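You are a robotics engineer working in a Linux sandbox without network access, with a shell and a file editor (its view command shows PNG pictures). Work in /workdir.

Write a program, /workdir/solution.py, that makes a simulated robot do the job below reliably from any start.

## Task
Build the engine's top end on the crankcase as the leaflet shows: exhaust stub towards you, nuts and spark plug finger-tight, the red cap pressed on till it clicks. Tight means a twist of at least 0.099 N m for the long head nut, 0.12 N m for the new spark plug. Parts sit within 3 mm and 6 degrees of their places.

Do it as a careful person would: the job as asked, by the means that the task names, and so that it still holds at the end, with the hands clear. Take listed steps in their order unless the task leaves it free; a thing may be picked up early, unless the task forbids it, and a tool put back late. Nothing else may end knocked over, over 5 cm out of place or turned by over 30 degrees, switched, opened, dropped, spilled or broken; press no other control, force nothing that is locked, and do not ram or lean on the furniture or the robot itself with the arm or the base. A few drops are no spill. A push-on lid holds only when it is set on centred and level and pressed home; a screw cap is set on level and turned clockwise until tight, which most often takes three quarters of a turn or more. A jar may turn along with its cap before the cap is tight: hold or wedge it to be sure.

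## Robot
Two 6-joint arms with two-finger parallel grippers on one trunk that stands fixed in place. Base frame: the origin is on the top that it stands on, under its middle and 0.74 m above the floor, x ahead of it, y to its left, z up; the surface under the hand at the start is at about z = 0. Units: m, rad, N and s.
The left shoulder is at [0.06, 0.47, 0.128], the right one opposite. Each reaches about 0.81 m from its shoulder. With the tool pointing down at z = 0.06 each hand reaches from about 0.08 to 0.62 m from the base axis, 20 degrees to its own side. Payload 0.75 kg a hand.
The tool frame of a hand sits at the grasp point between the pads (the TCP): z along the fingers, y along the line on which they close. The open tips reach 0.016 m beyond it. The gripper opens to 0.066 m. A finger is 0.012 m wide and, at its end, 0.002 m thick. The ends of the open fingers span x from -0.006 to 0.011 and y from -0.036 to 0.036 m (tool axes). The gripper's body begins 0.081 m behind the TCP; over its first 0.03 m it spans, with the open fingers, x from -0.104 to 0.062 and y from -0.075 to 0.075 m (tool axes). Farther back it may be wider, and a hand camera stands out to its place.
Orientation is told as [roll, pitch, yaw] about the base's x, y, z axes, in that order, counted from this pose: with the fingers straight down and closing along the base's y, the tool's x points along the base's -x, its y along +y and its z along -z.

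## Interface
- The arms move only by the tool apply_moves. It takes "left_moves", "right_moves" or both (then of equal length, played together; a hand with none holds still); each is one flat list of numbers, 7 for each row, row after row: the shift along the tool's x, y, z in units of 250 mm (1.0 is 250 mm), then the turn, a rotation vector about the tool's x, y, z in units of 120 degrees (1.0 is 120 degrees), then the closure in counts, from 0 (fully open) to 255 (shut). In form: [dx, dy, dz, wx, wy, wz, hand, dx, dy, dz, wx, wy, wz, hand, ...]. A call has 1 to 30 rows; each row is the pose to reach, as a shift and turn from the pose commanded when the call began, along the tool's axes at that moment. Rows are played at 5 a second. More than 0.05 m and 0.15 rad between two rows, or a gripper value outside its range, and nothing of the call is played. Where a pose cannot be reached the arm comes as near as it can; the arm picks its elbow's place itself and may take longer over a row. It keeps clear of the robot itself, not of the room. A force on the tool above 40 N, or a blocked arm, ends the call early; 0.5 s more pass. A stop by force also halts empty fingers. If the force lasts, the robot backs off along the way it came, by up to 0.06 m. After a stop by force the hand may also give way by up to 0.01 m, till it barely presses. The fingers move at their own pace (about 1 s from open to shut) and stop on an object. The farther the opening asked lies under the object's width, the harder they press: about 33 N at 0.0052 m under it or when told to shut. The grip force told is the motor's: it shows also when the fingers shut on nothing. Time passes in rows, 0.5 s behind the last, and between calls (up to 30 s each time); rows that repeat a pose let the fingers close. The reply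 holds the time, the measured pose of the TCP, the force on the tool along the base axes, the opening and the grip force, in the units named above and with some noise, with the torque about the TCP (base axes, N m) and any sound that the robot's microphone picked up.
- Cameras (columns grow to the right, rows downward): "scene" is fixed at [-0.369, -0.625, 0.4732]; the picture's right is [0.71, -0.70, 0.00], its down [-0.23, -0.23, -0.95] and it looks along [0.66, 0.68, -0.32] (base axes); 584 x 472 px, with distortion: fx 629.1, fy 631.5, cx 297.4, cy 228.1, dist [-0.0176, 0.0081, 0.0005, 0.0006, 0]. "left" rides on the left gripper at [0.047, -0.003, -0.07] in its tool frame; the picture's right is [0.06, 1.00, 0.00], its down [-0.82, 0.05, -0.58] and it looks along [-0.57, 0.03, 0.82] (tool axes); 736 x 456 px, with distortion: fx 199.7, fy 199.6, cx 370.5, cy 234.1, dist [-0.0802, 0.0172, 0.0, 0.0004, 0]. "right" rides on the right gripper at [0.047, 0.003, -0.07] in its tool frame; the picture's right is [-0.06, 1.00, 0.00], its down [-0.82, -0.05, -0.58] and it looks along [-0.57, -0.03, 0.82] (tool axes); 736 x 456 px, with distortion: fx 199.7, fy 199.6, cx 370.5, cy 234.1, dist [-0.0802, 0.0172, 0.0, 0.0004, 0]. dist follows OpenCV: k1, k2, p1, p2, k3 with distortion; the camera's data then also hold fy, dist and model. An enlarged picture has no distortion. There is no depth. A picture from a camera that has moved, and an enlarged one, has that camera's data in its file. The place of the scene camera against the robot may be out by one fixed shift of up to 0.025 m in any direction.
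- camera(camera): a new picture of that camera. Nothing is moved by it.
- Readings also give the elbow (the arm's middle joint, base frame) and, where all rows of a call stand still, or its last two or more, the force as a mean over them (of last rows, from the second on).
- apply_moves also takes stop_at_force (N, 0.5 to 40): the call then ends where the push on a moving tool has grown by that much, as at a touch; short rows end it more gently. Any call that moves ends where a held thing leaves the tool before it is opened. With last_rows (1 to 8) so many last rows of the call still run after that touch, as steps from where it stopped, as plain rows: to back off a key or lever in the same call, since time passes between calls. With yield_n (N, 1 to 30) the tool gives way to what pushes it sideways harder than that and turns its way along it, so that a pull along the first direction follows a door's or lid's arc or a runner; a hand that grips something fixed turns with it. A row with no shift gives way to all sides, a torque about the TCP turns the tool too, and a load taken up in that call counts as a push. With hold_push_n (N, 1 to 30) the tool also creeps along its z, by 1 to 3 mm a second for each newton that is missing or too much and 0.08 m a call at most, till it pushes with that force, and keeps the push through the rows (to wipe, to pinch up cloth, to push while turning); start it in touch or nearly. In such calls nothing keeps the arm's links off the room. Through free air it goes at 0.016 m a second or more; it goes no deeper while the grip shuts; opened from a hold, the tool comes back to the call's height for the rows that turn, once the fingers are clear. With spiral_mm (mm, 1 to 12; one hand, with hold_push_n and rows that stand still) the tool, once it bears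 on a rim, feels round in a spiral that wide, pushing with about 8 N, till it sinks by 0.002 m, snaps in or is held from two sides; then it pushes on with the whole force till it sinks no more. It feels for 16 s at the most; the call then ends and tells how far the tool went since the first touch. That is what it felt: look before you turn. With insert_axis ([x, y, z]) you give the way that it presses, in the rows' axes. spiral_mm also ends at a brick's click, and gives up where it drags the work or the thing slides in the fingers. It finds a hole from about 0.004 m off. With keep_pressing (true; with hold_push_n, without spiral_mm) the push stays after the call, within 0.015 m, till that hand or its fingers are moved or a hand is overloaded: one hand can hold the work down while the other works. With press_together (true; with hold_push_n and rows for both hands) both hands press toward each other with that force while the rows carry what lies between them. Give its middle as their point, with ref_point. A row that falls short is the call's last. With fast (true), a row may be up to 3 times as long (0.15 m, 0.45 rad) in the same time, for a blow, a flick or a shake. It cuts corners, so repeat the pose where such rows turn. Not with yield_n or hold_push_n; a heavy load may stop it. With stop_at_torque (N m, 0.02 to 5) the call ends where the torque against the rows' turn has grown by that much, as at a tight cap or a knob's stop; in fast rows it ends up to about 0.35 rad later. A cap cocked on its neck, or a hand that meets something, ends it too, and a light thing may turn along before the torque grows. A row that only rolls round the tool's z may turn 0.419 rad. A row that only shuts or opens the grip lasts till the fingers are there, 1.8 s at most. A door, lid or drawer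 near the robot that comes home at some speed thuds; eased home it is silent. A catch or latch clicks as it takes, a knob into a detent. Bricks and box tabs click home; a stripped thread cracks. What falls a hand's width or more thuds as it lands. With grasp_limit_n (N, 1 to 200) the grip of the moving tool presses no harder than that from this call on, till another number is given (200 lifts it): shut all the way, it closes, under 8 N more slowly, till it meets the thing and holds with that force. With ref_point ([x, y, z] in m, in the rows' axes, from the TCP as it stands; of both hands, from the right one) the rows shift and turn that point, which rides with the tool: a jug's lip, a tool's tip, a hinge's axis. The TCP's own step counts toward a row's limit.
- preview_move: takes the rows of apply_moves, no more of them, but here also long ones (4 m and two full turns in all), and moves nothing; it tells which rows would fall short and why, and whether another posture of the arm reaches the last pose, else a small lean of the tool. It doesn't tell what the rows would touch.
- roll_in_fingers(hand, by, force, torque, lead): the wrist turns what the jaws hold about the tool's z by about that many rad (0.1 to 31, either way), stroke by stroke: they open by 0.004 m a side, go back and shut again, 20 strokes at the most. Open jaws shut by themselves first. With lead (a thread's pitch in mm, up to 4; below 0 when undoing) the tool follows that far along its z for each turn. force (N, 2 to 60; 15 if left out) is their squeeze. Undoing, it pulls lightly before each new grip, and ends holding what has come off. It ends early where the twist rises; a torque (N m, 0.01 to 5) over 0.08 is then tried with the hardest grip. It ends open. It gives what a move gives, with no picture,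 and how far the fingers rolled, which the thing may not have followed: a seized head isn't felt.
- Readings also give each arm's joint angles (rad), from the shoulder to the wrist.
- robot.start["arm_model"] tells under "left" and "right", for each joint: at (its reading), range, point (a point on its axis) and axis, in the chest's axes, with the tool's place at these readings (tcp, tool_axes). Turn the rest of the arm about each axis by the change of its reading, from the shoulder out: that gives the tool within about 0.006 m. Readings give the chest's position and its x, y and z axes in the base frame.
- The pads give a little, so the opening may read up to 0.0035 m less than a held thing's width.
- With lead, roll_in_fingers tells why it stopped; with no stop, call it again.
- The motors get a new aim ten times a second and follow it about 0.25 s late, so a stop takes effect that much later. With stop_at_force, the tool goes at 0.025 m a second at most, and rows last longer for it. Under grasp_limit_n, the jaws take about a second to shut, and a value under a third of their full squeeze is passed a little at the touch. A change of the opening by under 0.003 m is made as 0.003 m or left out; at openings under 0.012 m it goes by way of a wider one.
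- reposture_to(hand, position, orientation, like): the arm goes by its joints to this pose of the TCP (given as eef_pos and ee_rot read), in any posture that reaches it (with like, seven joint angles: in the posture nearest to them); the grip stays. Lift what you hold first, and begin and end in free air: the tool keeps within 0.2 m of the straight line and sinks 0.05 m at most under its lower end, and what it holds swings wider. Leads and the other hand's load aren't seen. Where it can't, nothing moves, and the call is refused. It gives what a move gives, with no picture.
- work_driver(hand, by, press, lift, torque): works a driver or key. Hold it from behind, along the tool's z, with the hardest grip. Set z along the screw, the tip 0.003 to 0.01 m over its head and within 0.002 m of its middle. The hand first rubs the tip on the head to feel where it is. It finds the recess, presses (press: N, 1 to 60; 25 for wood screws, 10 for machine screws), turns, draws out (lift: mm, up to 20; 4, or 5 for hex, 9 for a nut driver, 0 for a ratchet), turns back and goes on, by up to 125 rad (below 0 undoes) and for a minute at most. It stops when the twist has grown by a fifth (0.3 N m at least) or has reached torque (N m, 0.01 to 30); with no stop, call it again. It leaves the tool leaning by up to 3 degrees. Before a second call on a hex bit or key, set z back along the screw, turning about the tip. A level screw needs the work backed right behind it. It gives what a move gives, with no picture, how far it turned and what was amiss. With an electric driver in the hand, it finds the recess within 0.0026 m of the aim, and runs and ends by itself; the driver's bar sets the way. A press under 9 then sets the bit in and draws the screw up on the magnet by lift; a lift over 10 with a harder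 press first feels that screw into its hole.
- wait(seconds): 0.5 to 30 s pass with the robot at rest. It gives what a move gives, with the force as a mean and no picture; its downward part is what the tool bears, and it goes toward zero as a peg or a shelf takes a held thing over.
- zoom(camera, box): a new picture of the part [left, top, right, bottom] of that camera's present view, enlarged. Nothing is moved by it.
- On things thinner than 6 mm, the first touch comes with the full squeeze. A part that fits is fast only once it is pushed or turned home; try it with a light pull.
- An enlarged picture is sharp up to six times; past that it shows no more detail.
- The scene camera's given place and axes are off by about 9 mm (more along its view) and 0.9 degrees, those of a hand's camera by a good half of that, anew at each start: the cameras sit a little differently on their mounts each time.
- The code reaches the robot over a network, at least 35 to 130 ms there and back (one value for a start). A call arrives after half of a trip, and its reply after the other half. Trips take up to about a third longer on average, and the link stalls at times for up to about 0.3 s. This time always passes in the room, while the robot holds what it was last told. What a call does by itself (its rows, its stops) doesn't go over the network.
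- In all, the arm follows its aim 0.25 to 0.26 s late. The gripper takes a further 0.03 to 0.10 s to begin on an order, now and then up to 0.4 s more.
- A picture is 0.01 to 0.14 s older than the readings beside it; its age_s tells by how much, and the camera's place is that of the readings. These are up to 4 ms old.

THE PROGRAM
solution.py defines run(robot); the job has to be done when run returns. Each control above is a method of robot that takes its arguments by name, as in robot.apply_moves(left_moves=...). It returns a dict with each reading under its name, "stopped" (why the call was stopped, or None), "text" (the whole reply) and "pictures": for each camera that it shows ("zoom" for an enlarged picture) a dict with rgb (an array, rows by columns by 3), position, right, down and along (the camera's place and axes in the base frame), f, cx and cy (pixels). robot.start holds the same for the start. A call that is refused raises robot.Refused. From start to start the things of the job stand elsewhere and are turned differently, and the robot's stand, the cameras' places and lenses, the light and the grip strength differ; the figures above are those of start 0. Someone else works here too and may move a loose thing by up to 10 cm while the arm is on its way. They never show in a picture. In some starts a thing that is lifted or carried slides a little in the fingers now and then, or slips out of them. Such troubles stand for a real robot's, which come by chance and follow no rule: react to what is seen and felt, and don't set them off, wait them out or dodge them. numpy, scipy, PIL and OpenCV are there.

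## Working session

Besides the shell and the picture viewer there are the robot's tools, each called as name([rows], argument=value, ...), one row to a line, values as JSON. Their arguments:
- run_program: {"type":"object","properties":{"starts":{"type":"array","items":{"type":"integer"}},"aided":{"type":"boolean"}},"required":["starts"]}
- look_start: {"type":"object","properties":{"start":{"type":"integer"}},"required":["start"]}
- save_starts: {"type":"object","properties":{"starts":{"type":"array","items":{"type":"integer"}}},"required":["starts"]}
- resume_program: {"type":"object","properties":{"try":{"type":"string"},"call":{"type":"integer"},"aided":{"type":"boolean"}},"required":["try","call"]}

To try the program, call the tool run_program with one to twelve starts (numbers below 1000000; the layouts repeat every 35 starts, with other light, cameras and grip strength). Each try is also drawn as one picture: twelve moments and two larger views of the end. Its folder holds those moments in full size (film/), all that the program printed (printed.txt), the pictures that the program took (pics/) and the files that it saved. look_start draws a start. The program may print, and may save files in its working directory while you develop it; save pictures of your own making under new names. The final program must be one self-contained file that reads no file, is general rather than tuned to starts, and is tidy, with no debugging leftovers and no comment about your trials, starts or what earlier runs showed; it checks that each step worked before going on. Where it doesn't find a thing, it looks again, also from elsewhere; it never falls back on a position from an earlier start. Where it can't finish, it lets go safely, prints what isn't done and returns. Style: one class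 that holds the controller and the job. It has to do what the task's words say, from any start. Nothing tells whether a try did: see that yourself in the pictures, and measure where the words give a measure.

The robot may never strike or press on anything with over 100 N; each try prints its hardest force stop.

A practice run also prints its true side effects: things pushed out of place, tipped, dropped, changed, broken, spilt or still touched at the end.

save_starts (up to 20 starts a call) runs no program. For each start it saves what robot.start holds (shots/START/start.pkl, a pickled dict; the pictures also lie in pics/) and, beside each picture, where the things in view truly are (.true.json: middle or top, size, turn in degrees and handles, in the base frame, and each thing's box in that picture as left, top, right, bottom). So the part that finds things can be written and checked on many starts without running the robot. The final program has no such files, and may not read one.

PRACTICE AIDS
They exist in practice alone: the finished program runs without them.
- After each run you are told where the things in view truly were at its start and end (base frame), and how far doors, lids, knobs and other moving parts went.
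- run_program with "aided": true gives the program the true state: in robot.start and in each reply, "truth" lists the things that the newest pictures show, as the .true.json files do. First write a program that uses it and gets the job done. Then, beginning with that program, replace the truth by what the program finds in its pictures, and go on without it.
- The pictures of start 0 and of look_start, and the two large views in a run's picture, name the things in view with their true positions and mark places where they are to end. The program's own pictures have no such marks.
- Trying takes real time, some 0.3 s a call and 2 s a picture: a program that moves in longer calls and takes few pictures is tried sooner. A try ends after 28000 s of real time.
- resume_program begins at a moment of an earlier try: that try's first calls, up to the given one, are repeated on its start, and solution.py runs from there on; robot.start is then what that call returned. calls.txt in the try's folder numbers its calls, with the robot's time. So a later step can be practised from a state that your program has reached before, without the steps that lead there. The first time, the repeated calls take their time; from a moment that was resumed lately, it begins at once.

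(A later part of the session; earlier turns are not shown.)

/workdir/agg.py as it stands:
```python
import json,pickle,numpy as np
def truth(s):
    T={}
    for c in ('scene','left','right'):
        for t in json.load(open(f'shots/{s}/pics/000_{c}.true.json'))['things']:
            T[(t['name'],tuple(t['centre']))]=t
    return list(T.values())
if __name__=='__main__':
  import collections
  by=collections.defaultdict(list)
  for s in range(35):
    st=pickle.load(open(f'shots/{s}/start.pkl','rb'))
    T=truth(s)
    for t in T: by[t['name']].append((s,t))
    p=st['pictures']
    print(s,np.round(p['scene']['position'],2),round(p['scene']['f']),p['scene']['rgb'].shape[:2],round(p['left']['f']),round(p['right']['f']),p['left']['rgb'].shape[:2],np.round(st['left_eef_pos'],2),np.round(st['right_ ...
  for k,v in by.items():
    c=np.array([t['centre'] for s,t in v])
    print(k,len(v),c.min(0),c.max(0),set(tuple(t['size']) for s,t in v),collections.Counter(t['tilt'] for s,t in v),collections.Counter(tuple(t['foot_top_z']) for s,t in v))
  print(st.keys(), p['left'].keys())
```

```bash
cd /workdir && cat src/e_sight.py src/f_chart.py src/g_move.py
```

```text
    # ---- fitting a thing's edges to pictures ----

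    @staticmethod
    def visible_edges(item, picture, others, reach):
        """The edge points that a picture shows of a thing, with their directions along and across."""
        eye, edges = picture.pose[:3, 3], item.shape.edges
        places, along, radius = carry(item.pose, edges[:, :3]), edges[:, 3:6] @ item.pose[:3, :3].T, edges[:, 6:]
        towards = eye - places
        towards -= along * (towards * along).sum(1, keepdims=True)
        share = np.minimum(np.abs(radius) / np.linalg.norm(towards, axis=1, keepdims=True), 1)
        places = places + np.abs(radius) * share * unit(towards) + radius * np.sqrt(1 - share ** 2) * np.cross(along, unit(towards))
        rays = unit(places - eye)
        pixels = project(picture, places)
        across = np.cross(rays, along)
        shown = ((pixels > 4).all(1) & (pixels < picture.size - 4).all(1) & (rays @ picture.pose[:3, 2] > 0.4)
                 & (np.linalg.norm(across, axis=1) > 0.15))
        blockers = [(item, -0.3 * MM)] + [(finger, 0.5 * MM) for finger in picture.fingers]
        for blocker, growth in blockers + [(other, min(reach / 3, 1.0 * MM)) for other in others]:
            shown[shown] = ~hidden_by(blocker, eye, places[shown] - rays[shown] * max(0, 3 * growth), growth)
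        return places[shown], along[shown], unit(across[shown])

    @staticmethod
    def edge_peaks(picture, places, along, across, offsets):
        """How clear an edge lies at each offset across each edge point, and its exact offset."""
        step = offsets[1] - offsets[0]
        pixel = np.median((places - picture.pose[:3, 3]) @ picture.pose[:3, 2]) / picture.fx
        span = max(step, 1.1 * pixel, 0.14 * MM)
        spots = places[:, None] + across[:, None] * offsets[:, None]
        pixels = [project(picture, spots + sign * span * across[:, None] + slide * span * along[:, None])
                  for sign in (1, -1) for slide in (-1.2, 1.2)]
        low = np.clip(np.min(pixels, (0, 1, 2)) - 8, 0, picture.size - 2).astype(int)
        high = np.clip(np.max(pixels, (0, 1, 2)) + 8, low + 2, picture.size).astype(int)
        patch = np.log(picture.rgb[low[1]:high[1], low[0]:high[0]].astype(np.float32) + 14)
        patch = cv2.GaussianBlur(patch, (0, 0), 0.6 * span / pixel)
        a, b, c, d = (sample(patch, p - low, cv2.BORDER_REPLICATE) for p in pixels)
        change = (a + b - c - d) / 2
        contrast = np.sqrt(change.mean(-1) ** 2 + 5 * change.var(-1))
        before, after = np.roll(contrast, 1, 1), np.roll(contrast, -1, 1)
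        peak = (contrast > before) & (contrast >= after)
        peak[:, [0, -1]] = False
        exact = offsets + step * np.clip(peak_offset(before, contrast, after), -0.5, 0.5)
        return peak * contrast ** 2 / (contrast ** 2 + 0.09 ** 2), exact, pixel

    def fit(self, item, pictures, play, reach, others=()):
        """Moves a thing, within its play, onto the edges in the pictures; tells what share of its own they bear out."""
        start, middle = item.pose, middle_of(item)
        amounts = np.zeros(play.shape[1])
        trials = np.random.default_rng(0).uniform(-1, 1, (1500, len(amounts)))
        trials *= np.linspace(0, 1, len(trials))[:, None] ** 0.25
        support = 0.0
        for reach in (reach, *np.geomspace(reach, 1.2 * MM, 2 + int(np.log2(reach / MM)))):
            offsets = np.linspace(-reach, reach, 33)
            found = []
            for picture in pictures:
                places, along, across = self.visible_edges(item, picture, others, reach)
                if len(places) > 3:
                    strength, exact, pixel = self.edge_peaks(picture, places, along, across, offsets)
                    slopes = np.c_[across, np.cross(places - middle_of(item), across)] @ play
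                    found.append((strength, exact, slopes, np.full((len(places), 1), max(reach / 8, 0.2 * MM, 0.5 * pixel))))
            if not found:
                return 0.0
            strength, exact, slopes, width = (np.concatenate(part) for part in zip(*found))
            change = np.zeros(len(amounts))
            if reach > 2 * MM:
                table = cv2.GaussianBlur(strength.astype(np.float32), (13, 1), 1.8)
                table = np.pad(table - table.mean(1, keepdims=True), ((0, 0), (1, 1)))[::1 + len(table) // 400]
                steps = trials * np.minimum(2.5, 0.5 * reach / (slopes.std(0) + np.abs(slopes.mean(0)) + 1e-9))
                columns = np.rint(slopes[::1 + len(slopes) // 400] @ steps.T * 16 / reach).astype(int) + 17
                merit = np.take_along_axis(table, np.clip(columns, 0, 34), 1).mean(0)
                change = steps[np.argmax(merit - 0.0015 * ((amounts + steps) ** 2).sum(1))]
            for _ in range(5):
                miss = exact - (slopes @ change)[:, None]
                likely = strength * np.exp(-0.5 * (miss / width) ** 2)
                weight = likely / (likely.sum(1, keepdims=True) + 0.15) / (3 * width) ** 2
                normal = slopes.T @ (slopes * weight.sum(1, keepdims=True)) + np.eye(len(amounts))
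                change = change + np.linalg.solve(normal, slopes.T @ (weight * miss).sum(1) - amounts - change)
            amounts += change
            item.pose = nudged(frame(middle), play @ amounts) @ frame(-middle) @ start
            support = likely.max(1).mean()
        return support

    # ---- finding the things ----

    @staticmethod
    def unblocked(picture, blockers):
        """A mask of the pixels that show neither the fingers nor any of the blockers."""
        mask = np.ones(picture.rgb.shape[:2], np.uint8)
        clouds = [carry(finger.pose, FINGER_BALLS[:, :3]) for finger in picture.fingers]
        for cloud in clouds + [carry(item.pose, solid) for item in blockers for solid in item.shape.solids]:
            cloud = cloud[unit(cloud - picture.pose[:3, 3]) @ picture.pose[:3, 2] > 0.2]
            if len(cloud) > 2:
                cv2.fillConvexPoly(mask, cv2.convexHull(np.clip(project(picture, cloud), -5e3, 5e3).astype(np.int32)), 0)
        return cv2.erode(mask, np.ones((3, 3), np.uint8))

    def overhead(self, pictures, grid, blockers=()):
        """The bench from above: the logarithm of each cell's colour over the bench's, and how well the cell is seen."""
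        total, weights = np.zeros(grid.shape, np.float32), np.full(grid.shape[:2], 1e-6, np.float32)
        for picture in pictures:
            clear = self.unblocked(picture, blockers)
            level = np.log(picture.rgb.astype(np.float32) + 6)
            bench = self.bench_mask(picture) & (clear > 0)
            if bench.sum() < 500:
                continue
            rays = grid - picture.pose[:3, 3].astype(np.float32)
            distance = np.linalg.norm(rays, axis=-1)
            pixels = project(picture, grid)
            weight = sample(clear, pixels) * (rays @ picture.pose[:3, 2] > 0.4 * distance)
            weight = cv2.erode(weight.astype(np.float32), np.ones((3, 3))) * (rays[..., 2] / distance) ** 12 * (0.3 / distance) ** 2
            total += sample(level - np.median(level[bench][::7], 0), pixels) * weight[..., None]
            weights += weight
        return total / weights[..., None], weights

    @staticmethod
    def bench_grid(cell, height, area=BENCH_AREA):
        x, y = np.meshgrid(np.arange(area[0], area[1], cell), np.arange(area[2], area[3], cell), indexing="ij")
        return np.stack([x, y, np.full(x.shape, height)], -1).astype(np.float32)

    @staticmethod
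    def best_views(pictures, point, count):
        """The pictures that show a point most nearly from above."""
        def merit(picture):
            eye, pixel = picture.pose[:3, 3], project(picture, point)
            if (pixel < 25).any() or (pixel > picture.size - 25).any() or unit(point - eye) @ picture.pose[:3, 2] < 0.4:
                return 0.0
            covered = any(hidden_by(finger, eye, point[None], 5 * MM)[0] for finger in picture.fingers)
            return 0.0 if covered else unit(eye - point)[2] ** 3 * picture.fx / np.linalg.norm(eye - point)
        return [picture for picture in sorted(pictures, key=merit, reverse=True)[:count] if merit(picture) > 0]

    def outline_matches(self, kind, pictures, foot, count):
        """The poses at which a large thing's edges best match those of the bench seen from above."""
        height, depth, alike = LARGE[kind]
        cell = 2 * MM
        grid = self.bench_grid(cell, foot + height * MM)
        colours = cv2.GaussianBlur(self.overhead(pictures, grid)[0], (0, 0), 0.7)
        doubled = ((np.gradient(colours, axis=0) + 1j * np.gradient(colours, axis=1)) ** 2).sum(-1)
        doubled /= np.abs(doubled) + 0.02
        field = cv2.GaussianBlur(np.float32(np.stack([doubled.real, doubled.imag], -1)), (0, 0), 0.7)
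        edges = SHAPES[kind].edges
        edges = edges[(np.abs(edges[:, 2] / MM - height) < depth + 0.1) & (edges[:, 6] == 0)]
        half = int(np.linalg.norm(edges[:, :2], axis=1).max() / cell) + 2
        best, best_yaw = np.full(grid.shape[:2], -1.0, np.float32), np.zeros(grid.shape[:2])
        for yaw in np.arange(0, 2 * np.pi / alike, min(0.07, 2.0 / half)):
            rows, columns = np.rint(edges[:, :3] @ about_z(yaw).T / cell).astype(int).T[:2] + half
            across = 2 * (np.arctan2(edges[:, 4], edges[:, 3]) + yaw) + np.pi
            template = np.zeros((2 * half + 1, 2 * half + 1, 2), np.float32)
            np.add.at(template, (rows, columns), np.c_[np.cos(across), np.sin(across)] / len(edges))
            match = cv2.matchTemplate(np.pad(field, ((half, half), (half, half), (0, 0))), template, cv2.TM_CCORR)
            best_yaw[match > best] = yaw
            best = np.maximum(best, match)
        poses = []
        for _ in range(count):
            i, j = np.unravel_index(best.argmax(), best.shape)
            poses.append(frame([*grid[i, j, :2], foot], about_z(best_yaw[i, j])))
            self.note(kind, 'match', best[i, j].round(2), grid[i, j, :2])
            cv2.circle(best, (int(j), int(i)), 20, -1.0, -1)
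        return poses

    def find_large(self, pictures):
        found = {}
        for kind in ("crankcase", "leaflet", "board", "barrel", "head", "base gasket"):
            gasket = kind == "base gasket"
            for pose in self.outline_matches(kind, pictures, 15 * MM * gasket, 1 + gasket):
                turns = {"board": 2, "barrel": 4}.get(kind, 1)
                if kind in ("crankcase", "leaflet") and pose[0, 0] < 0:
                    pose = pose @ frame(axes=about_z(np.pi))
                rivals = [thing(kind, pose @ frame(axes=about_z(2 * np.pi * k / turns))) for k in range(turns)]
                views = self.best_views(pictures, middle_of(rivals[0]), 5)
                supports = [self.fit(item, views, freedom([3, 3, 0], [0, 0, 3]), 6 * MM) for item in rivals if kind != "leaflet"]
                item = rivals[np.argmax(supports)] if supports else rivals[0]
                self.note(kind, np.round(supports, 3), item.pose[:3, 3], np.degrees(np.arctan2(item.pose[1, 0], item.pose[0, 0])).round(1))
                found.setdefault(kind, []).append(item)
        return found

    # ---- keeping clear of things ----

    def reach(self, hand, pose):
        """The joint readings for a pose, or None where the arm cannot take it."""
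        q = self.joints_for(hand, pose)
        return q if (q > JOINT_LOW).all() and (q < JOINT_HIGH).all() else None

    def reach_leaning(self, hand, pose):
        """The joint readings for a pose, with the tool leaning towards the shoulder as far as the arm's length demands."""
        axis = unit(np.cross(UP, shoulder_of(hand) - pose[:3, 3]))
        for angle in np.arange(0, 0.7, 0.015):
            q = self.reach(hand, frame(pose[:3, 3], turn(axis * angle) @ pose[:3, :3]))
            if q is not None:
                return q
        return None

    def gaps(self, hand, q, opening, load=None, skip=()):
        """How near the arm and its load (a thing in the tool's frame) come to the bench and to each thing close by."""
        tool = self.true_tool(hand, q)
        _, elbow, wrist = linkage(hand, q + self.arms[hand].errors[:6])
        finger = FINGER_BALLS + [0, opening / 2, 0, 0]
        balls = np.r_[finger, finger * [1, -1, 1, 1], BODY_BALLS]
        if load is not None:
            balls = np.r_[balls, np.pad(carry(load.pose, load.shape.points), ((0, 0), (0, 1)))]
        points = np.r_[carry(tool, balls[:, :3]), np.linspace(wrist, elbow, 7)]
        radii = np.r_[balls[:, 3], np.full(7, 0.045)]
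        gaps = [(points[:, 2] - radii).min()]
        for item in self.things:
            if not any(item is other for other in skip):
                near = np.linalg.norm(points - middle_of(item), axis=1) - radii < item.shape.radius + 0.03
                if near.any():
                    gaps.append((distance_to(item, points[near]) - radii[near]).min())
        return np.array(gaps)

    def opening(self, hand):
        return self.reading[hand + "_opening"]

    def shaft(self, hand, pose, opening, load=None, skip=()):
        """Joint readings from a pose straight up into free air, or None where the hand would touch something."""
        path = []
        for rise in np.arange(0, 0.25, 8 * MM):
            path.append(self.reach_leaning(hand, shifted(pose, rise * UP)))
            if path[-1] is None or self.gaps(hand, path[-1], opening, skip=skip).min() < 0:
                return None
            if self.gaps(hand, path[-1], opening, load).min() > TRAVEL_GAP + 2 * MM:
                return path
        return None

    def route(self, hand, start, goal):
        """Corners of a way between two joint readings that keeps clear of everything."""
        opening, load = self.opening(hand), self.arms[hand].grip
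        room = min(TRAVEL_GAP, *(self.gaps(hand, q, opening, load).min() - 2 * MM for q in (start, goal)))

        def clear(a, b):
            count = int(np.abs(b - a) @ [0.6, 0.6, 0.45, 0.25, 0.25, 0.12] / 0.012) + 2
            shares = np.linspace(0, 1, count)[np.argsort(np.arange(count) * 0.618 % 1)]
            for share in shares:
                wanted = min(2 * TRAVEL_GAP, room + 0.2 * 0.012 * count * min(share, 1 - share))
                if self.gaps(hand, a + (b - a) * share, opening, load).min() < wanted:
                    return False
            return True

        def raised(q, level):
            tucked = np.array([q[0], -0.35, 1.75, 0, 1.6, q[5]])
            return tucked if level == 3 else q - np.array([0, 0.13 * level, 0, 0, 0, 0])

        for a, b in sorted(np.ndindex(4, 4), key=sum):
            corners = [start] + [raised(start, a)] * (a > 0) + [raised(goal, b)] * (b > 0) + [goal]
            if all(clear(*leg) for leg in zip(corners, corners[1:])):
                return corners[1:]
        raise Trouble(f"no clear way for the {hand} arm")

    # ---- moving precisely with joints that stick ----

    def aim_for(self, hand, q, heading):
        """Where joints that move by their heading's sign have to be aimed for friction to leave them at q."""
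        outreach = np.linalg.norm((linkage(hand, q)[2] - shoulder_of(hand))[:2])
        band = JOINT_BAND + JOINT_BAND_BY_OUTREACH * outreach + self.arms[hand].lag
        return q + band.mean(0) + heading * (band[1] - band[0]) / 2

    def learn_lag(self, hand, goal, heading):
        miss = goal - self.told_joints(hand)
        self.note("   lag", hand, "head", heading, "miss", (miss * 1e3).round(0), (self.arms[hand].lag * 1e3).round(0).tolist())
        arm = self.arms[hand]
        arm.lag += np.clip(miss, -0.025, 0.025) * np.abs(heading) * (0.4 + 0.2 * np.array([-heading, heading]))

    def follow(self, hand, path, pace=1.0, **options):
        """Takes the joints through a path of readings; tells why they were stopped, or None."""
        last, heading = self.told_joints(hand), np.zeros(6)
        aims = []
        for q in path:
            moves = np.abs(q - last) > 1.5 * MM
            heading, last = np.where(moves, np.sign(q - last), heading), np.where(moves, q, last)
            aims.append(self.aim_for(hand, q, heading))
        return self.play(hand, self.rows_along(hand, aims, pace), **options)

    def travel(self, hand, goal):
        if self.follow(hand, self.route(hand, self.told_joints(hand), goal)):
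            raise Trouble(f"the {hand} arm was stopped on its way")

    def correction(self, hand, pose, point, tolerance):
        """What is amiss with the tool's pose, in tolerances, and the joints' change that mends it with the fewest big joints."""
        q, at = self.told_joints(hand), frame(point)
        now = self.tool(hand) @ at
        miss = step_between(now, pose @ at) / tolerance
        slopes = np.array([step_between(now, self.true_tool(hand, q + d) @ at) / tolerance for d in 1e-4 * np.eye(6)]).T / 1e-4
        for joints in ([3, 4, 5], [0, 3, 4, 5], [0, 2, 3, 4, 5], [0, 1, 2, 3, 4, 5]):
            change = np.zeros(6)
            part = slopes[:, joints]
            change[joints] = np.linalg.solve(part.T @ part + 400 * np.eye(len(joints)), part.T @ miss)
            if np.linalg.norm(slopes @ change - miss) < 0.8:
                break
        return miss, np.clip(q + change, JOINT_LOW, JOINT_HIGH) - q

    def step_joints(self, hand, change, learn=True):
        heading = np.sign(change) * (np.abs(change) > 1.0 * MM)
        goal = self.told_joints(hand) + change
        self.anchor(hand, self.aim_for(hand, goal, heading))
        if learn:
            self.learn_lag(hand, goal, heading)

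    def settle(self, hand, pose, point=(0, 0, 0), sideways=0.5 * MM, upwards=1.0 * MM, tilt=0.012, tries=8):
        """Brings the tool to a pose, minding most where a point of its frame lies; tells what is amiss, in tolerances."""
        tolerance = np.array([sideways, sideways, upwards, tilt, tilt, tilt])
        for attempt in range(tries + 1):
            miss, change = self.correction(hand, pose, point, tolerance)
            self.note("  settle", attempt, (miss * tolerance * 1e3).round(1))
            if np.linalg.norm(miss) < 1.2 + 0.08 * attempt or attempt == tries:
                return np.linalg.norm(miss)
            self.step_joints(hand, change)

    def glide(self, hand, pose, spacing=6 * MM, **options):
        """Moves the tool straight to a pose; tells why it was stopped, or None."""
        now = self.tool(hand)
        step = step_between(now, pose)
        count = int(np.linalg.norm(step[:3]) / spacing) + 1
        path = [self.reach_leaning(hand, nudged(now, step * (k + 1) / count)) for k in range(count)]
        if any(q is None for q in path):
            raise Trouble(f"a place is out of the {hand} arm's reach")
        return self.follow(hand, path, **options)

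    def set_opening(self, hand, opening, **options):
        arm = self.arms[hand]
        arm.closure = float(np.clip(255 * (1 - opening / FULL_OPENING), 0, 255))
        self.reading = self.robot.apply_moves(**{hand + "_moves": [0.0] * 6 + [arm.closure]}, **options)
```

```bash
cd /workdir && cat src/h_hand.py; echo ------; cat dev.py; echo ------; cat t0.py; echo -----; cat sh.py; cat solution.py; cat build.sh; ls; ls runs
```

```text
    # ---- grasping ----

    @staticmethod
    def grasp_at(place, azimuth, tilt, depth, width, cost=0.0):
        """The tool's pose in a thing's frame that has the place between the pads, so many millimetres beyond the TCP."""
        pose = frame(np.array(place) * MM, about_z(azimuth) @ about_y(np.radians(tilt)) @ POINT_DOWN)
        return Record(pose=pose @ frame([-3 * MM, 0, -depth * MM]), width=width * MM, opening=(width + 11) * MM, cost=cost)

    def grasps_for(self, item, tilts=(0,)):
        quarters = np.arange(4) * np.pi / 2
        if item.kind in ("base gasket", "head gasket", "barrel"):
            radius, height, depth, width = (29.5, 62, 8, 17.5) if item.kind == "barrel" else (29.5, 1, 13, 17)
            return [self.grasp_at([radius * np.cos(a), radius * np.sin(a), height], a + b, tilt, depth, width, abs(tilt) / 30)
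                    for a in quarters for b in quarters[1::2] for tilt in tilts]
        if item.kind == "head":
            return [self.grasp_at([0, 0, 25], a, tilt, 10, 31, abs(tilt) / 30) for a in quarters[::2] for tilt in tilts]
        station, depth, width = RODS[item.kind]
        if item.pose[2, 2] > 0.7:
            azimuths = np.arange(0, 2 * np.pi, np.pi / (3 if item.kind == "nut" else 12))
        else:
            azimuths = np.arctan2(item.pose[2, 1], item.pose[2, 0]) + quarters[::2]
        return [self.grasp_at([0, 0, station], a, tilt, depth, width, abs(tilt) / 60) for a in azimuths for tilt in tilts]

    def strain(self, hand, pose, opening, skip, rise=0.0):
        """How awkward a pose is for an arm that has to come down to it upright; infinite where it cannot."""
        q, above = self.reach(hand, pose), self.reach(hand, shifted(pose, rise * UP))
        if q is None or above is None or pose[2, 2] > -0.5:
            return np.inf
        gaps = self.gaps(hand, q, opening, skip=skip)
        if gaps.min() < 0.3 * MM:
            return np.inf
        ends = np.minimum(above - JOINT_LOW, JOINT_HIGH - above)
        return np.exp(-gaps / (4 * MM)).sum() * 3 + np.exp(-ends / [0.1, 0.1, 0.2, 0.3, 0.08, 0.2]).sum()

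    def plan(self, item, goals, tilts=(0,), rise=0.0):
        """The best arm, grasp and goal for carrying a thing to one of the goals in one go, or None."""
        known, options = {}, []

        def strain(hand, pose, opening, rise):
            key = (hand, rise, (pose.round(4) + 0.0).tobytes())
            if key not in known:
                known[key] = self.strain(hand, pose, opening, [item], rise)
            return known[key]

        for hand in SIDE:
            for grasp in self.grasps_for(item, tilts):
                cost = grasp.cost + strain(hand, item.pose @ grasp.pose, grasp.opening, 0.0)
                if cost < np.inf:
                    options += [Record(cost=cost + strain(hand, goal @ grasp.pose, grasp.opening, rise), hand=hand, grasp=grasp,
                                       goal=goal) for goal in goals]
        for option in sorted(options, key=lambda option: option.cost)[:60]:
            if option.cost < np.inf and all(self.shaft(option.hand, pose @ option.grasp.pose, option.grasp.opening, skip=[item])
                                            for pose in (item.pose, option.goal)):
                self.note("plan", item.kind, option.hand, round(option.cost, 2), len(known),
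                          self.reach(option.hand, item.pose @ option.grasp.pose), self.reach(option.hand, option.goal @ option.grasp.pose))
                return option
        return None

    def look_at(self, hand, item, play, reach):
        """Fits a thing to a close-up from where the hand is."""
        picture = self.close_up(hand, carry(item.pose, item.shape.points), reach + 1 * MM)
        before = item.pose
        support = self.fit(item, [picture], play, reach, self.near(item, picture))
        self.note("look", item.kind, round(support, 2), (step_between(before, item.pose) * 1e3).round(1))
        self.show(picture, [item])
        return support

    def show(self, picture, items):
        pass

    def near(self, item, picture):
        """The other things that may hide a part of this one in a picture."""
        eye, middle = picture.pose[:3, 3], middle_of(item)
        others = []
        for other in self.things + [self.in_hand(hand) for hand in SIDE if self.arms[hand].held not in (None, item)]:
            share = np.clip((middle_of(other) - eye) @ (middle - eye) / np.sum((middle - eye) ** 2), 0, 1)
            if other is not item and np.linalg.norm(eye + share * (middle - eye) - middle_of(other)) < other.shape.radius + item.shape.radius:
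                others.append(other)
        return others

    def in_hand(self, hand):
        """The held thing, put where the hand has it."""
        arm = self.arms[hand]
        arm.held.pose = self.tool(hand) @ arm.grip.pose
        return arm.held

    def pick(self, hand, item, grasp, force=200):
        arm = self.arms[hand]
        self.set_opening(hand, grasp.opening)
        self.travel(hand, self.shaft(hand, item.pose @ grasp.pose, grasp.opening, skip=[item])[-1])
        spin = 0 if item.pose[2, 2] > 0.7 and item.kind in ("dowel", "washer") else 4
        self.look_at(hand, item, freedom([3, 3, 1], [0, 0, spin]), 7 * MM)
        self.glide(hand, shifted(item.pose @ grasp.pose, 8 * MM * UP))
        self.look_at(hand, item, freedom([1.5, 1.5, 1], [0, 0, spin / 2]), 3 * MM)
        self.glide(hand, item.pose @ grasp.pose)
        self.settle(hand, item.pose @ grasp.pose, sideways=0.7 * MM, upwards=0.7 * MM)
        self.look_at(hand, item, freedom([1, 1, 1], [0, 0, spin / 2]), 2 * MM)
        grip = inverse(self.tool(hand)) @ item.pose
        self.set_opening(hand, 0, grasp_limit_n=force)
        self.note("closed", self.opening(hand), self.reading[hand + "_finger_force"], (step_between(inverse(grasp.pose), grip) * 1e3).round(1))
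        grip[1, 3] -= carry(grip @ grasp.pose, np.zeros(3))[1]
        self.things = [other for other in self.things if other is not item]
        arm.held, arm.grip = item, thing(item.kind, grip)
        self.follow(hand, self.shaft(hand, self.tool(hand), self.opening(hand), arm.grip))

    def look_in_hand(self, hand):
        arm = self.arms[hand]
        item = self.in_hand(hand)
        support = self.look_at(hand, item, freedom([1.5, 0.7, 1], [1.5, 4, 1.5], self.tool(hand)[:3, :3]), 3 * MM)
        arm.grip.pose = inverse(self.tool(hand)) @ item.pose
        return support

    def let_go(self, hand, opening):
        arm = self.arms[hand]
        item = self.in_hand(hand)
        self.set_opening(hand, opening)
        self.things.append(item)
        arm.held = arm.grip = None
        path = self.shaft(hand, self.tool(hand), self.opening(hand), skip=[item])
        self.follow(hand, path)

    def sight_studs(self, hand, reach=4 * MM):
        """Where the engine stands as this arm sees it from where it is."""
        engine = thing("studs", self.engine.pose)
        picture = self.close_up(hand, carry(engine.pose, engine.shape.points), reach)
        support = self.fit(engine, [picture], freedom([2, 2, 1], [0.2, 0.2, 0.7]), reach, [o for o in self.near(engine, picture) if o is not self.engine])
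        self.note("studs", round(support, 2), (step_between(self.engine.pose @ frame([0, 0, .17]), engine.pose @ frame([0, 0, .17])) * 1e3).round(1))
        self.show(picture, [engine])
        return engine.pose

------
"""dev harness: logs calls/pictures, saves state for resume"""
import os; os.environ.setdefault('OMP_NUM_THREADS','1'); os.environ.setdefault('OPENBLAS_NUM_THREADS','1')
import pickle,time,copy,glob,traceback,numpy as np,cv2
cv2.setNumThreads(1)
from core import *
np.set_printoptions(precision=4,suppress=True,linewidth=200)
class Tap:
    def __init__(s,robot,base=0): s.r=robot;s.start=robot.start;s.Refused=robot.Refused;s.calls=[];s.n=base;s.f=open('calls_full.txt','w')
    def __getattr__(s,name):
        fn=getattr(s.r,name)
        def call(**k):
            s.n+=1;r=fn(**k)
            s.calls.append(dict(name=name,n=s.n,args=k,reply={x:y for x,y in r.items() if x!='pictures'}))
            extra=[l for l in r['text'].split('\n') if not l.startswith(('left_','right_','chest','t:','left joints','right joints'))]
            if name not in('camera','zoom'): print(s.n,name,{x:y for x,y in k.items() if not x.endswith('_moves')},r.get('t'),extra,file=s.f,flush=True)
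            return r
        return call
class Dev(EngineBuilder):
    def __init__(s,robot,state=None):
        s.logf=open('log.txt','w');s.t0=time.time();s.npic=0;s.tag='';os.makedirs('p',exist_ok=True)
        tap=Tap(robot)
        if state:
            d=pickle.load(open(state,'rb'));tap.n=d.pop('n');s.__dict__.update(d);s.robot=tap
            if 't' in robot.start: s.reading=robot.start
            if not hasattr(s,'things'):
                s.things=[thing("mast", frame())] + [thing("arm base", frame(shoulder_of(hand) * [1, 1, 0])) for hand in SIDE]
                for a in s.arms.values(): a.grip=None;a.lag=np.zeros((2,6))
            for t in s.things+[x for a in s.arms.values() for x in (a.held,a.grip) if x is not None]:
                if t.kind in SHAPES: t.shape=SHAPES[t.kind]
        else: super().__init__(tap)
    def note(s,*a): print('[%d %.0fs cpu%.0f p%d]'%(s.robot.n,time.time()-s.t0,time.process_time(),s.npic),*a,file=s.logf,flush=True)
    def picture(s,hand,box=None):
        p=super().picture(hand,box);s.npic+=1;p.id=s.npic;p.tag=s.tag;p.call=s.robot.n;p.tool=s.tool(hand);p.toldtool=s.told_pose(hand)
        m=copy.copy(p);m.rgb=None;pickle.dump(m,open('p/%04d.pkl'%s.npic,'wb'));return p
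    def show(s,p,items):
        os.makedirs('o',exist_ok=True);cv2.imwrite('o/%04d.jpg'%p.id,label(overlay(s,p,items,[o for o in s.near(items[0],p) if not(o.kind=='crankcase' and items[0].kind=='studs')]),'%d %s'%(p.id,items[0].kind))[...,::-1])
    def checkpoint(s,name):
        d={k:v for k,v in s.__dict__.items() if k not in('robot','logf','t0','npic','tag')};d['n']=s.robot.n
        d['reading']={k:v for k,v in s.reading.items() if k!='pictures'}
        pickle.dump(d,open('state_%s.pkl'%name,'wb'));s.note('CHECKPOINT',name,'call',s.robot.n)
    def done(s): pickle.dump(s.robot.calls,open('calls.pkl','wb'));s.note('done')
def pics(run,ids=None):
    """logged pictures of a run, by id"""
    F=sorted([f for f in glob.glob(f'/workdir/runs/{run}/pics/*.png')],key=lambda f:int(f.split('/')[-1].split('_')[0]))
    M=sorted(glob.glob(f'/workdir/runs/{run}/p/*.pkl'));F=[f for f in F if '/000_' not in f];F=F[max(0,len(F)-len(M)):];out={}
    for i,(f,m) in enumerate(zip(F,M),1):
        if ids is None or i in ids:
            p=pickle.load(open(m,'rb'));p.rgb=cv2.imread(f)[...,::-1].copy();p.file=f;out[i]=p
    return out
class Off(EngineBuilder):
    """offline object from a checkpoint"""
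    def __init__(s,run,name):
        s.__dict__.update(pickle.load(open(f'/workdir/runs/{run}/state_{name}.pkl','rb')))
    def note(s,*a): print(*a)
def grid(ims,cols,out,scale=1):
    h=max(i.shape[0] for i in ims);w=max(i.shape[1] for i in ims);M=np.zeros((h*((len(ims)+cols-1)//cols),w*cols,3),'u1')
    for k,i in enumerate(ims): M[k//cols*h:k//cols*h+i.shape[0],k%cols*w:k%cols*w+i.shape[1]]=i if i.ndim==3 else i[...,None]
    if scale!=1: M=cv2.resize(M,None,fx=scale,fy=scale,interpolation=cv2.INTER_AREA if scale<1 else cv2.INTER_CUBIC)
    cv2.imwrite(out,M[...,::-1])
def label(im,t):
    im=im.copy();cv2.putText(im,str(t),(4,18),0,.6,(0,0,0),3);cv2.putText(im,str(t),(4,18),0,.6,(255,255,0),1);return im
def view_pose(b,hand,eye,target,down=0.0):
    """tool pose with the camera at eye, target along tool z (tilted by down)"""
    eye=np.array(eye,float);z=unit(np.array(target)-eye);best=None;q0=b.told_joints(hand)
    for r in np.radians(np.arange(0,360,10)):
        x=unit(np.cross([0.01,1,0.02],z));R=np.c_[x,np.cross(z,x),z]@about_z(r)@about_y(down)
        T=frame(eye-R@b.arms[hand].mount[:3,3],R);q=joints_at(hand,T)
        bad=np.linalg.norm(tool_at(hand,q)[:3,3]-T[:3,3])*1000+100*np.maximum(0,np.maximum(q-JOINT_HIGH,JOINT_LOW-q)).sum()
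        low=min(carry(T,[[-.104,.04,-.09],[-.104,-.04,-.09],[.062,0,-.09],[0,.075,-.09],[0,-.075,-.09],[0,0,.016]])[:,2])
        c=bad+.05*abs(q[5])+50*max(0,.05-low)
        if best is None or c<best[0]: best=(c,T)
    return best
def ray(p,uv):
    d=np.array([(uv[0]-p.cx)/p.fx,(uv[1]-p.cy)/p.fy,1.])
    if p.dist is not None: d[:2]=cv2.undistortPoints(np.array([[uv]],float),np.array([[p.fx,0,p.cx],[0,p.fy,p.cy],[0,0,1]]),np.array(p.dist,float))[0,0]
    return p.pose[:3,3],unit(p.pose[:3,:3]@d)
def tri(obs):
    A=0;B=0;R=[ray(p,uv) for p,uv in obs]
    for o,d in R: M=np.eye(3)-np.outer(d,d);A=A+M;B=B+M@o
    X=np.linalg.solve(A,B);return X,np.array([1e3*np.linalg.norm(np.cross(X-o,d)) for o,d in R]).round(2)
def rect(p,T,half,ppm=6,step=10):
    """picture warped on the xy plane of T; half in mm (x right, y up), grid every step mm"""
    hx,hy=(half,half) if np.isscalar(half) else half
    x,y=np.meshgrid(np.arange(-hx*ppm,hx*ppm+1)/ppm,np.arange(hy*ppm,-hy*ppm-1,-1)/ppm)
    im=sample(p.rgb,project(p,carry(T,np.stack([x,y,0*x],-1)*MM)));o=im.copy()
    for v in range(-(hx//step)*step,hx+1,step): cv2.line(o,(int((v+hx)*ppm),0),(int((v+hx)*ppm),9999),(0,255,255) if v else (255,0,255),1);cv2.putText(im,str(v),(int((v+hx)*ppm)+1,10),0,.35,(255,255,0),1)
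    for v in range(-(hy//step)*step,hy+1,step): cv2.line(o,(0,int((hy-v)*ppm)),(9999,int((hy-v)*ppm)),(0,255,255) if v else (255,0,255),1);cv2.putText(im,str(v),(0,int((hy-v)*ppm)-1),0,.35,(255,255,0),1)
    return cv2.addWeighted(im,.65,o,.35,0)
def surveyed(run):
    b=Off(run,'calib');S=list(pics(run,range(1,31)).values())
    for p,T in zip(S,pickle.load(open(f'/workdir/runs/{run}/poses.pkl','rb'))):
        p.pose=T;p.fingers=fingers_of(b.true_tool(p.hand,p.joints),.066)
    return b,S
def overlay(b,p,items,others=(),zoom=1,crop=None):
    im=cv2.resize(p.rgb,None,fx=zoom,fy=zoom,interpolation=cv2.INTER_CUBIC);U=[]
    for it in items:
        uv=(project(p,b.visible_edges(it,p,[o for o in others if o is not it],.001)[0])+.5)*zoom-.5;U.append(uv)
        for u in uv: cv2.circle(im,tuple((u*16).round().astype(int)),22,(255,0,255),-1,cv2.LINE_AA,4)
    U=np.concatenate(U)
    if crop and len(U):
        c=(U.min(0)+U.max(0))/2;h=max(np.ptp(U,axis=0).max()*.65,20);k=crop/2/h
        im=cv2.warpAffine(im,np.array([[k,0,crop/2-k*c[0]],[0,k,crop/2-k*c[1]]]),(crop,crop),flags=cv2.INTER_LINEAR)
    return im

def sheet(run,ids,cols=3,scale=.6,out='/workdir/v/a.png'):
    P=pics(run,ids);ims=[]
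    for i in ids:
        f=f'/workdir/runs/{run}/o/%04d.jpg'%i
        if os.path.exists(f): ims.append(cv2.imread(f)[...,::-1])
        elif i in P: ims.append(label(P[i].rgb,i))
    grid(ims,cols,out,scale)
------
from dev import *
r=np.radians
def lying(kind,c,yaw,L,roll=0):
    R=about_z(r(yaw))@about_y(np.pi/2)@about_z(r(roll));return thing(kind,frame(np.array(c)-R[:,2]*L/2,R))
def world0(b):
    F=pickle.load(open('/workdir/v/large0.pkl','rb'));W={}
    for k in ('crankcase','leaflet','board','head'): W[k]=thing(k,F[k][0])
    W['barrel']=thing('barrel',frame([.4125,.168,0],about_z(r(30))))
    W['base gasket']=thing('base gasket',F['base gasket'][0]);W['head gasket']=thing('head gasket',F['base gasket'][1])
    W['h1']=thing('holder',shifted(F['base gasket'][0],-.015*UP));W['h2']=thing('holder',shifted(F['base gasket'][1]@frame(axes=about_z(-np.pi/2)),-.015*UP))
    d=np.array([-.0055,0,0])
    for k,c in enumerate([(.149,-.197,0),(.507,-.248,0),(.28,-.286,.009)]): W['d%d'%k]=thing('dowel',frame(c+d))
    for k,(x,y) in enumerate(PEGS): W['w%d'%k]=thing('washer',W['board'].pose@frame([x*MM,y*MM,.019]))
    for k,(c,y) in enumerate([((.196,-.006,.0065),144),((.416,-.022,.0065),-150),((.418,-.271,.0155),-54),((.494,-.027,.0065),122)]): W['n%d'%k]=lying('nut',c+d,y+90,.024,90)
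    W['plug']=lying('plug',[.165,-.117,.0105],-30,.069);W['cap']=lying('cap',[.511,-.286,.01],187,.05)
    b.things+=list(W.values());b.W=W;b.engine=W['crankcase']
def yaws(T,n=24): return [T@frame(axes=about_z(2*np.pi*k/n)) for k in range(n)]
def thread(b,it,seat,tilts,release,n=24,force=200,entry=STUD_TOP*MM):
    """pick and put on the studs; seat in engine frame"""
    pl=b.plan(it,yaws(b.engine.pose@frame([*seat,release]),n),tilts,rise=entry+.003-release)
    h=pl.hand;b.pick(h,it,pl.grasp,force);b.look_in_hand(h)
    local=inverse(b.engine.pose)@pl.goal;local[2,3]=entry
    def at(E,dz): return shifted(E@local,dz*UP)@inverse(b.arms[h].grip.pose)
    b.travel(h,b.shaft(h,at(b.engine.pose,.002),b.opening(h),b.arms[h].grip)[-1])
    b.look_in_hand(h);E=b.sight_studs(h);pt=b.arms[h].grip.pose[:3,3]
    b.glide(h,at(E,.004));b.settle(h,at(E,.003),pt)
    E=b.sight_studs(h);b.settle(h,at(E,.0025),pt)
    b.step_joints(h,b.correction(h,at(E,-.007),pt,np.array([.0005,.0005,.001,.012,.012,.012]))[1],False)
    b.note('entered',(b.tool(h)[:3,3]-at(E,-.007)[:3,3])*1e3,b.reading[h+'_ft_force'])
    b.look_in_hand(h)
    b.glide(h,at(E,release-entry));b.note('down',(b.tool(h)[:3,3]-at(E,release-entry)[:3,3])*1e3,b.reading[h+'_ft_force'])
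    return h,lambda z:at(E,z-entry)
-----
from dev import *
import sys
ids=[]
for a in sys.argv[2].split(','):
    a=a.split('-');ids+=range(int(a[0]),int(a[-1])+1)
sheet(sys.argv[1],ids,int(sys.argv[3]) if len(sys.argv)>3 else 3,float(sys.argv[4]) if len(sys.argv)>4 else .6)
import sys; sys.path.insert(0,'/workdir')
from t0 import *
def run(robot):
    b=Dev(robot,'/workdir/runs/014_start0/state_d0.pkl');h='right';b.reading=robot.start
    try:
        for a in b.arms.values(): a.lag*=0
        b.arms[h].closure=255*(1-b.opening(h)/.066);b.anchor(h,b.aim_for(h,b.told_joints(h),0))
        d=b.W['d0'];d.pose=b.engine.pose@frame([.028,-.028,.064]);best=[]
        for az in np.arange(0,6.28,.26):
            T=frame(carry(d.pose,[0,0,.014]),about_z(az)@about_y(np.radians(-38))@POINT_DOWN)
            T=T@frame([-.0075 if T[2,0]<0 else .0005,0,-.016])
            best.append((b.strain(h,shifted(T,-.008*UP),.011,[d]),az,T))
        c,az,T=min(best,key=lambda r:r[0]);b.note(c,az,T[2,0]);assert c<np.inf
        b.travel(h,b.reach(h,b.park_pose(h)));b.set_opening(h,.016)
        sh=b.shaft(h,shifted(T,.004*UP),.016,skip=[d]);b.travel(h,sh[-1]);b.follow(h,sh[::-1])
        d.pose[2,3]=.065;b.look_at(h,d,freedom([1,1,1],[0,0,0]),.003);b.note(d.pose[:3,3])
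        T[:2,3]+=d.pose[:2,3]-carry(b.engine.pose,[.028,-.028,0])[:2]
        b.settle(h,shifted(T,.004*UP));b.set_opening(h,.0072);b.note(b.opening(h));b.close_up(h,d.pose[:3,3]+.01*UP,.01)
        for z in (0,-3,-6,-10,-15,-20,-25):
            r=b.glide(h,shifted(T,z*MM*UP));b.note('press',z,(b.tool(h)[:3,3]-T[:3,3])*1e3,b.reading[h+'_ft_force'],r)
            if z in(-6,-25): b.close_up(h,d.pose[:3,3]+.01*UP,.01)
        b.glide(h,shifted(T,.01*UP));b.close_up(h,d.pose[:3,3]+.01*UP,.01)
    except Exception: b.note(traceback.format_exc())
    b.done()
#!/bin/bash
cd /workdir; cat src/*.py > core.py
__pycache__
agg.py
an1.py
an10.py
an11.py
an12.py
an13.py
an14.py
an15.py
an16.py
an17.py
an18.py
an19.py
an2.py
an20.py
an21.py
an22.py
an23.py
an3.py
an4.py
an5.py
an6.py
an7.py
an8.py
an9.py
ba.py
build.sh
cal.py
core.py
dev.py
dlib.py
lay.py
mont.py
pics
runs
sfm.py
sh.py
shots
solution.py
src
start0
t0.py
v
001_start0
004_start0
004_start105
004_start35
004_start70
005_start0
005_start14
005_start35
006_start0
006_start26
006_start29
006_start3
007_start0
008_start0
008_start1
008_start10
008_start11
008_start2
008_start3
008_start4
008_start5
008_start6
008_start7
008_start8
008_start9
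009_start0
010_start0
011_start0
012_start0
013_start0
014_start0
015_start0
016_start0
017_start0
```

View /workdir/start0/pics/000_scene.png

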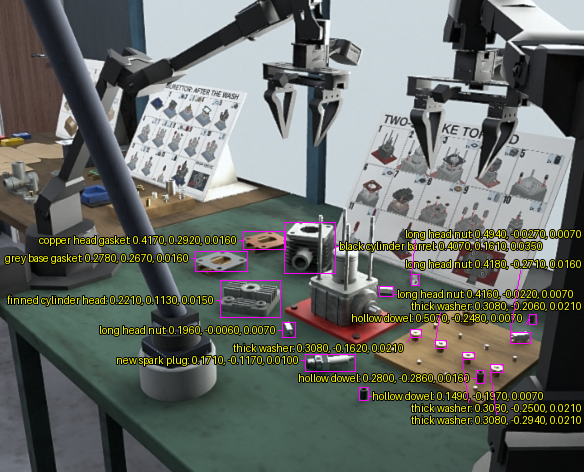

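```bash
cd /workdir && cat runs/017_start0/log.txt | grep -v lag | tail -22; python - <<'E'
import agg,json
t=agg.truth(0)
for k in (t if isinstance(t,list) else t.items()): print(k)
E
```

```text
[102 1s cpu0 p0] 1.6096484927910983 2.08 -0.6156614753256583
[107 11s cpu1 p1] look dowel 0.57 [-0.6  0.3  0.1  0.   0.   0. ]
[107 11s cpu1 p1] [ 0.3169 -0.0572  0.0651]
[107 11s cpu1 p1]   settle 0 [-3.3  1.4  0.7  3.1  3.8  2.9]
[108 11s cpu1 p1]   settle 1 [ 1.   0.2  1.9  6.9 -5.6 -4. ]
[109 12s cpu1 p1]   settle 2 [-0.8  1.  -0.5  3.9 -9.3 -4.7]
[110 12s cpu1 p1]   settle 3 [-2.1 -0.4 -0.7  4.6  5.3 -6. ]
[111 13s cpu1 p1]   settle 4 [ 1.9  0.2  2.4  4.8 -7.6 -6.3]
[112 13s cpu1 p1]   settle 5 [  1.1   0.6   0.1   5.6 -10.2  -3.9]
[113 14s cpu1 p1]   settle 6 [ 0.2 -0.  -0.5  1.2 -2.8 -7.5]
[114 15s cpu1 p1] 0.0067
[116 16s cpu1 p2] press 0 [0.6552 0.9574 1.4612] [3.2, 1.7, 6.8] None
[117 17s cpu1 p2] press -3 [0.1343 0.6538 0.022 ] [-1.4, -1.4, 8.5] None
[118 18s cpu1 p2] press -6 [-0.0553  1.2814  0.0296] [-0.1, -0.7, 12.3] None
[120 20s cpu1 p3] press -10 [-0.2467  1.3078 -0.4399] [2.6, -0.3, 18.4] None
[121 21s cpu1 p3] press -15 [ 0.5192  1.4692 -2.1357] [3.4, -3.4, 20.7] None
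[122 23s cpu1 p3] press -20 [ 0.1777  1.6019 -3.5956] [-0.1, -5.7, 23.4] None
[123 24s cpu1 p3] press -25 [ 0.6812  1.5662 -4.3258] [2.4, -8.2, 30.1] None
[126 27s cpu1 p5] done
{'name': 'grey base gasket', 'centre': [0.278, 0.267, 0.016], 'size': [0.076, 0.076, 0.002], 'yaw': -87.0, 'tilt': 0, 'foot_top_z': [0.015, 0.017], 'box': [626, 100, 722, 161]}
{'name': 'copper head gasket', 'centre': [0.417, 0.292, 0.016], 'size': [0.076, 0.076, 0.002], 'yaw': -96.0, 'tilt': 0, 'foot_top_z': [0.015, 0.017], 'box': [609, 193, 652, 225]}
{'name': 'black cylinder barrel', 'centre': [0.407, 0.161, 0.035], 'size': [0.082, 0.112, 0.07], 'yaw': -60.0, 'tilt': 0, 'foot_top_z': [0.0, 0.07], 'box': [537, 180, 611, 224]}
{'name': 'finned cylinder head', 'centre': [0.221, 0.113, 0.015], 'size': [0.084, 0.084, 0.03], 'yaw': 30.0, 'tilt': 0, 'foot_top_z': [0.0, 0.03], 'box': [547, 45, 639, 135]}
{'name': 'hollow dowel', 'centre': [0.28, -0.286, 0.016], 'size': [0.01, 0.01, 0.014], 'yaw': -11.0, 'tilt': 0, 'foot_top_z': [0.009, 0.023], 'box': [325, 136, 333, 144]}
{'name': 'thick washer', 'centre': [0.308, -0.162, 0.021], 'size': [0.016, 0.016, 0.003], 'yaw': -90.0, 'tilt': 0, 'foot_top_z': [0.019, 0.022], 'box': [400, 151, 410, 161]}
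{'name': 'hollow dowel', 'centre': [0.507, -0.248, 0.007], 'size': [0.01, 0.01, 0.014], 'yaw': -25.0, 'tilt': 0, 'foot_top_z': [0.0, 0.014]}
{'name': 'thick washer', 'centre': [0.308, -0.206, 0.021], 'size': [0.016, 0.016, 0.003], 'yaw': -90.0, 'tilt': 0, 'foot_top_z': [0.019, 0.022], 'box': [374, 151, 384, 161]}
{'name': 'hollow dowel', 'centre': [0.149, -0.197, 0.007], 'size': [0.01, 0.01, 0.014], 'yaw': 147.0, 'tilt': 0, 'foot_top_z': [0.0, 0.014], 'box': [381, 29, 388, 41]}
{'name': 'thick washer', 'centre': [0.308, -0.25, 0.021], 'size': [0.016, 0.016, 0.003], 'yaw': -90.0, 'tilt': 0, 'foot_top_z': [0.019, 0.022], 'box': [347, 152, 356, 162]}
{'name': 'thick washer', 'centre': [0.308, -0.294, 0.021], 'size': [0.016, 0.016, 0.003], 'yaw': -90.0, 'tilt': 0, 'foot_top_z': [0.019, 0.022], 'box': [321, 153, 330, 163]}
{'name': 'long head nut', 'centre': [0.196, -0.006, 0.007], 'size': [0.013, 0.015, 0.024], 'yaw': 144.0, 'tilt': 90, 'foot_top_z': [0.0, 0.013], 'box': [502, 65, 523, 86]}
{'name': 'long head nut', 'centre': [0.416, -0.022, 0.007], 'size': [0.013, 0.015, 0.024], 'yaw': -150.0, 'tilt': 90, 'foot_top_z': [0.0, 0.013]}
{'name': 'long head nut', 'centre': [0.418, -0.271, 0.016], 'size': [0.013, 0.015, 0.024], 'yaw': -54.0, 'tilt': 90, 'foot_top_z': [0.009, 0.022], 'box': [340, 208, 352, 222]}
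{'name': 'long head nut', 'centre': [0.494, -0.027, 0.007], 'size': [0.013, 0.015, 0.024], 'yaw': 122.0, 'tilt': 90, 'foot_top_z': [0.0, 0.013]}
{'name': 'new spark plug', 'centre': [0.171, -0.117, 0.01], 'size': [0.024, 0.021, 0.069], 'yaw': 60.0, 'tilt': 90, 'foot_top_z': [0.0, 0.021], 'box': [423, 21, 463, 81]}
```

```bash
cd /workdir && ls v | head -80; ls runs/007_start0/pics | wc -l
```

```text
a.png
b.png
c.png
c1.txt
c2.txt
l0.png
l1.png
l2.png
large0.pkl
mos0.npy
mos1.npy
mos10.npy
mos11.npy
mos2.npy
mos3.npy
mos4.npy
mos5.npy
mos6.npy
mos7.npy
mos8.npy
mos9.npy
o1.txt
o2.txt
poses7.pkl
96
```

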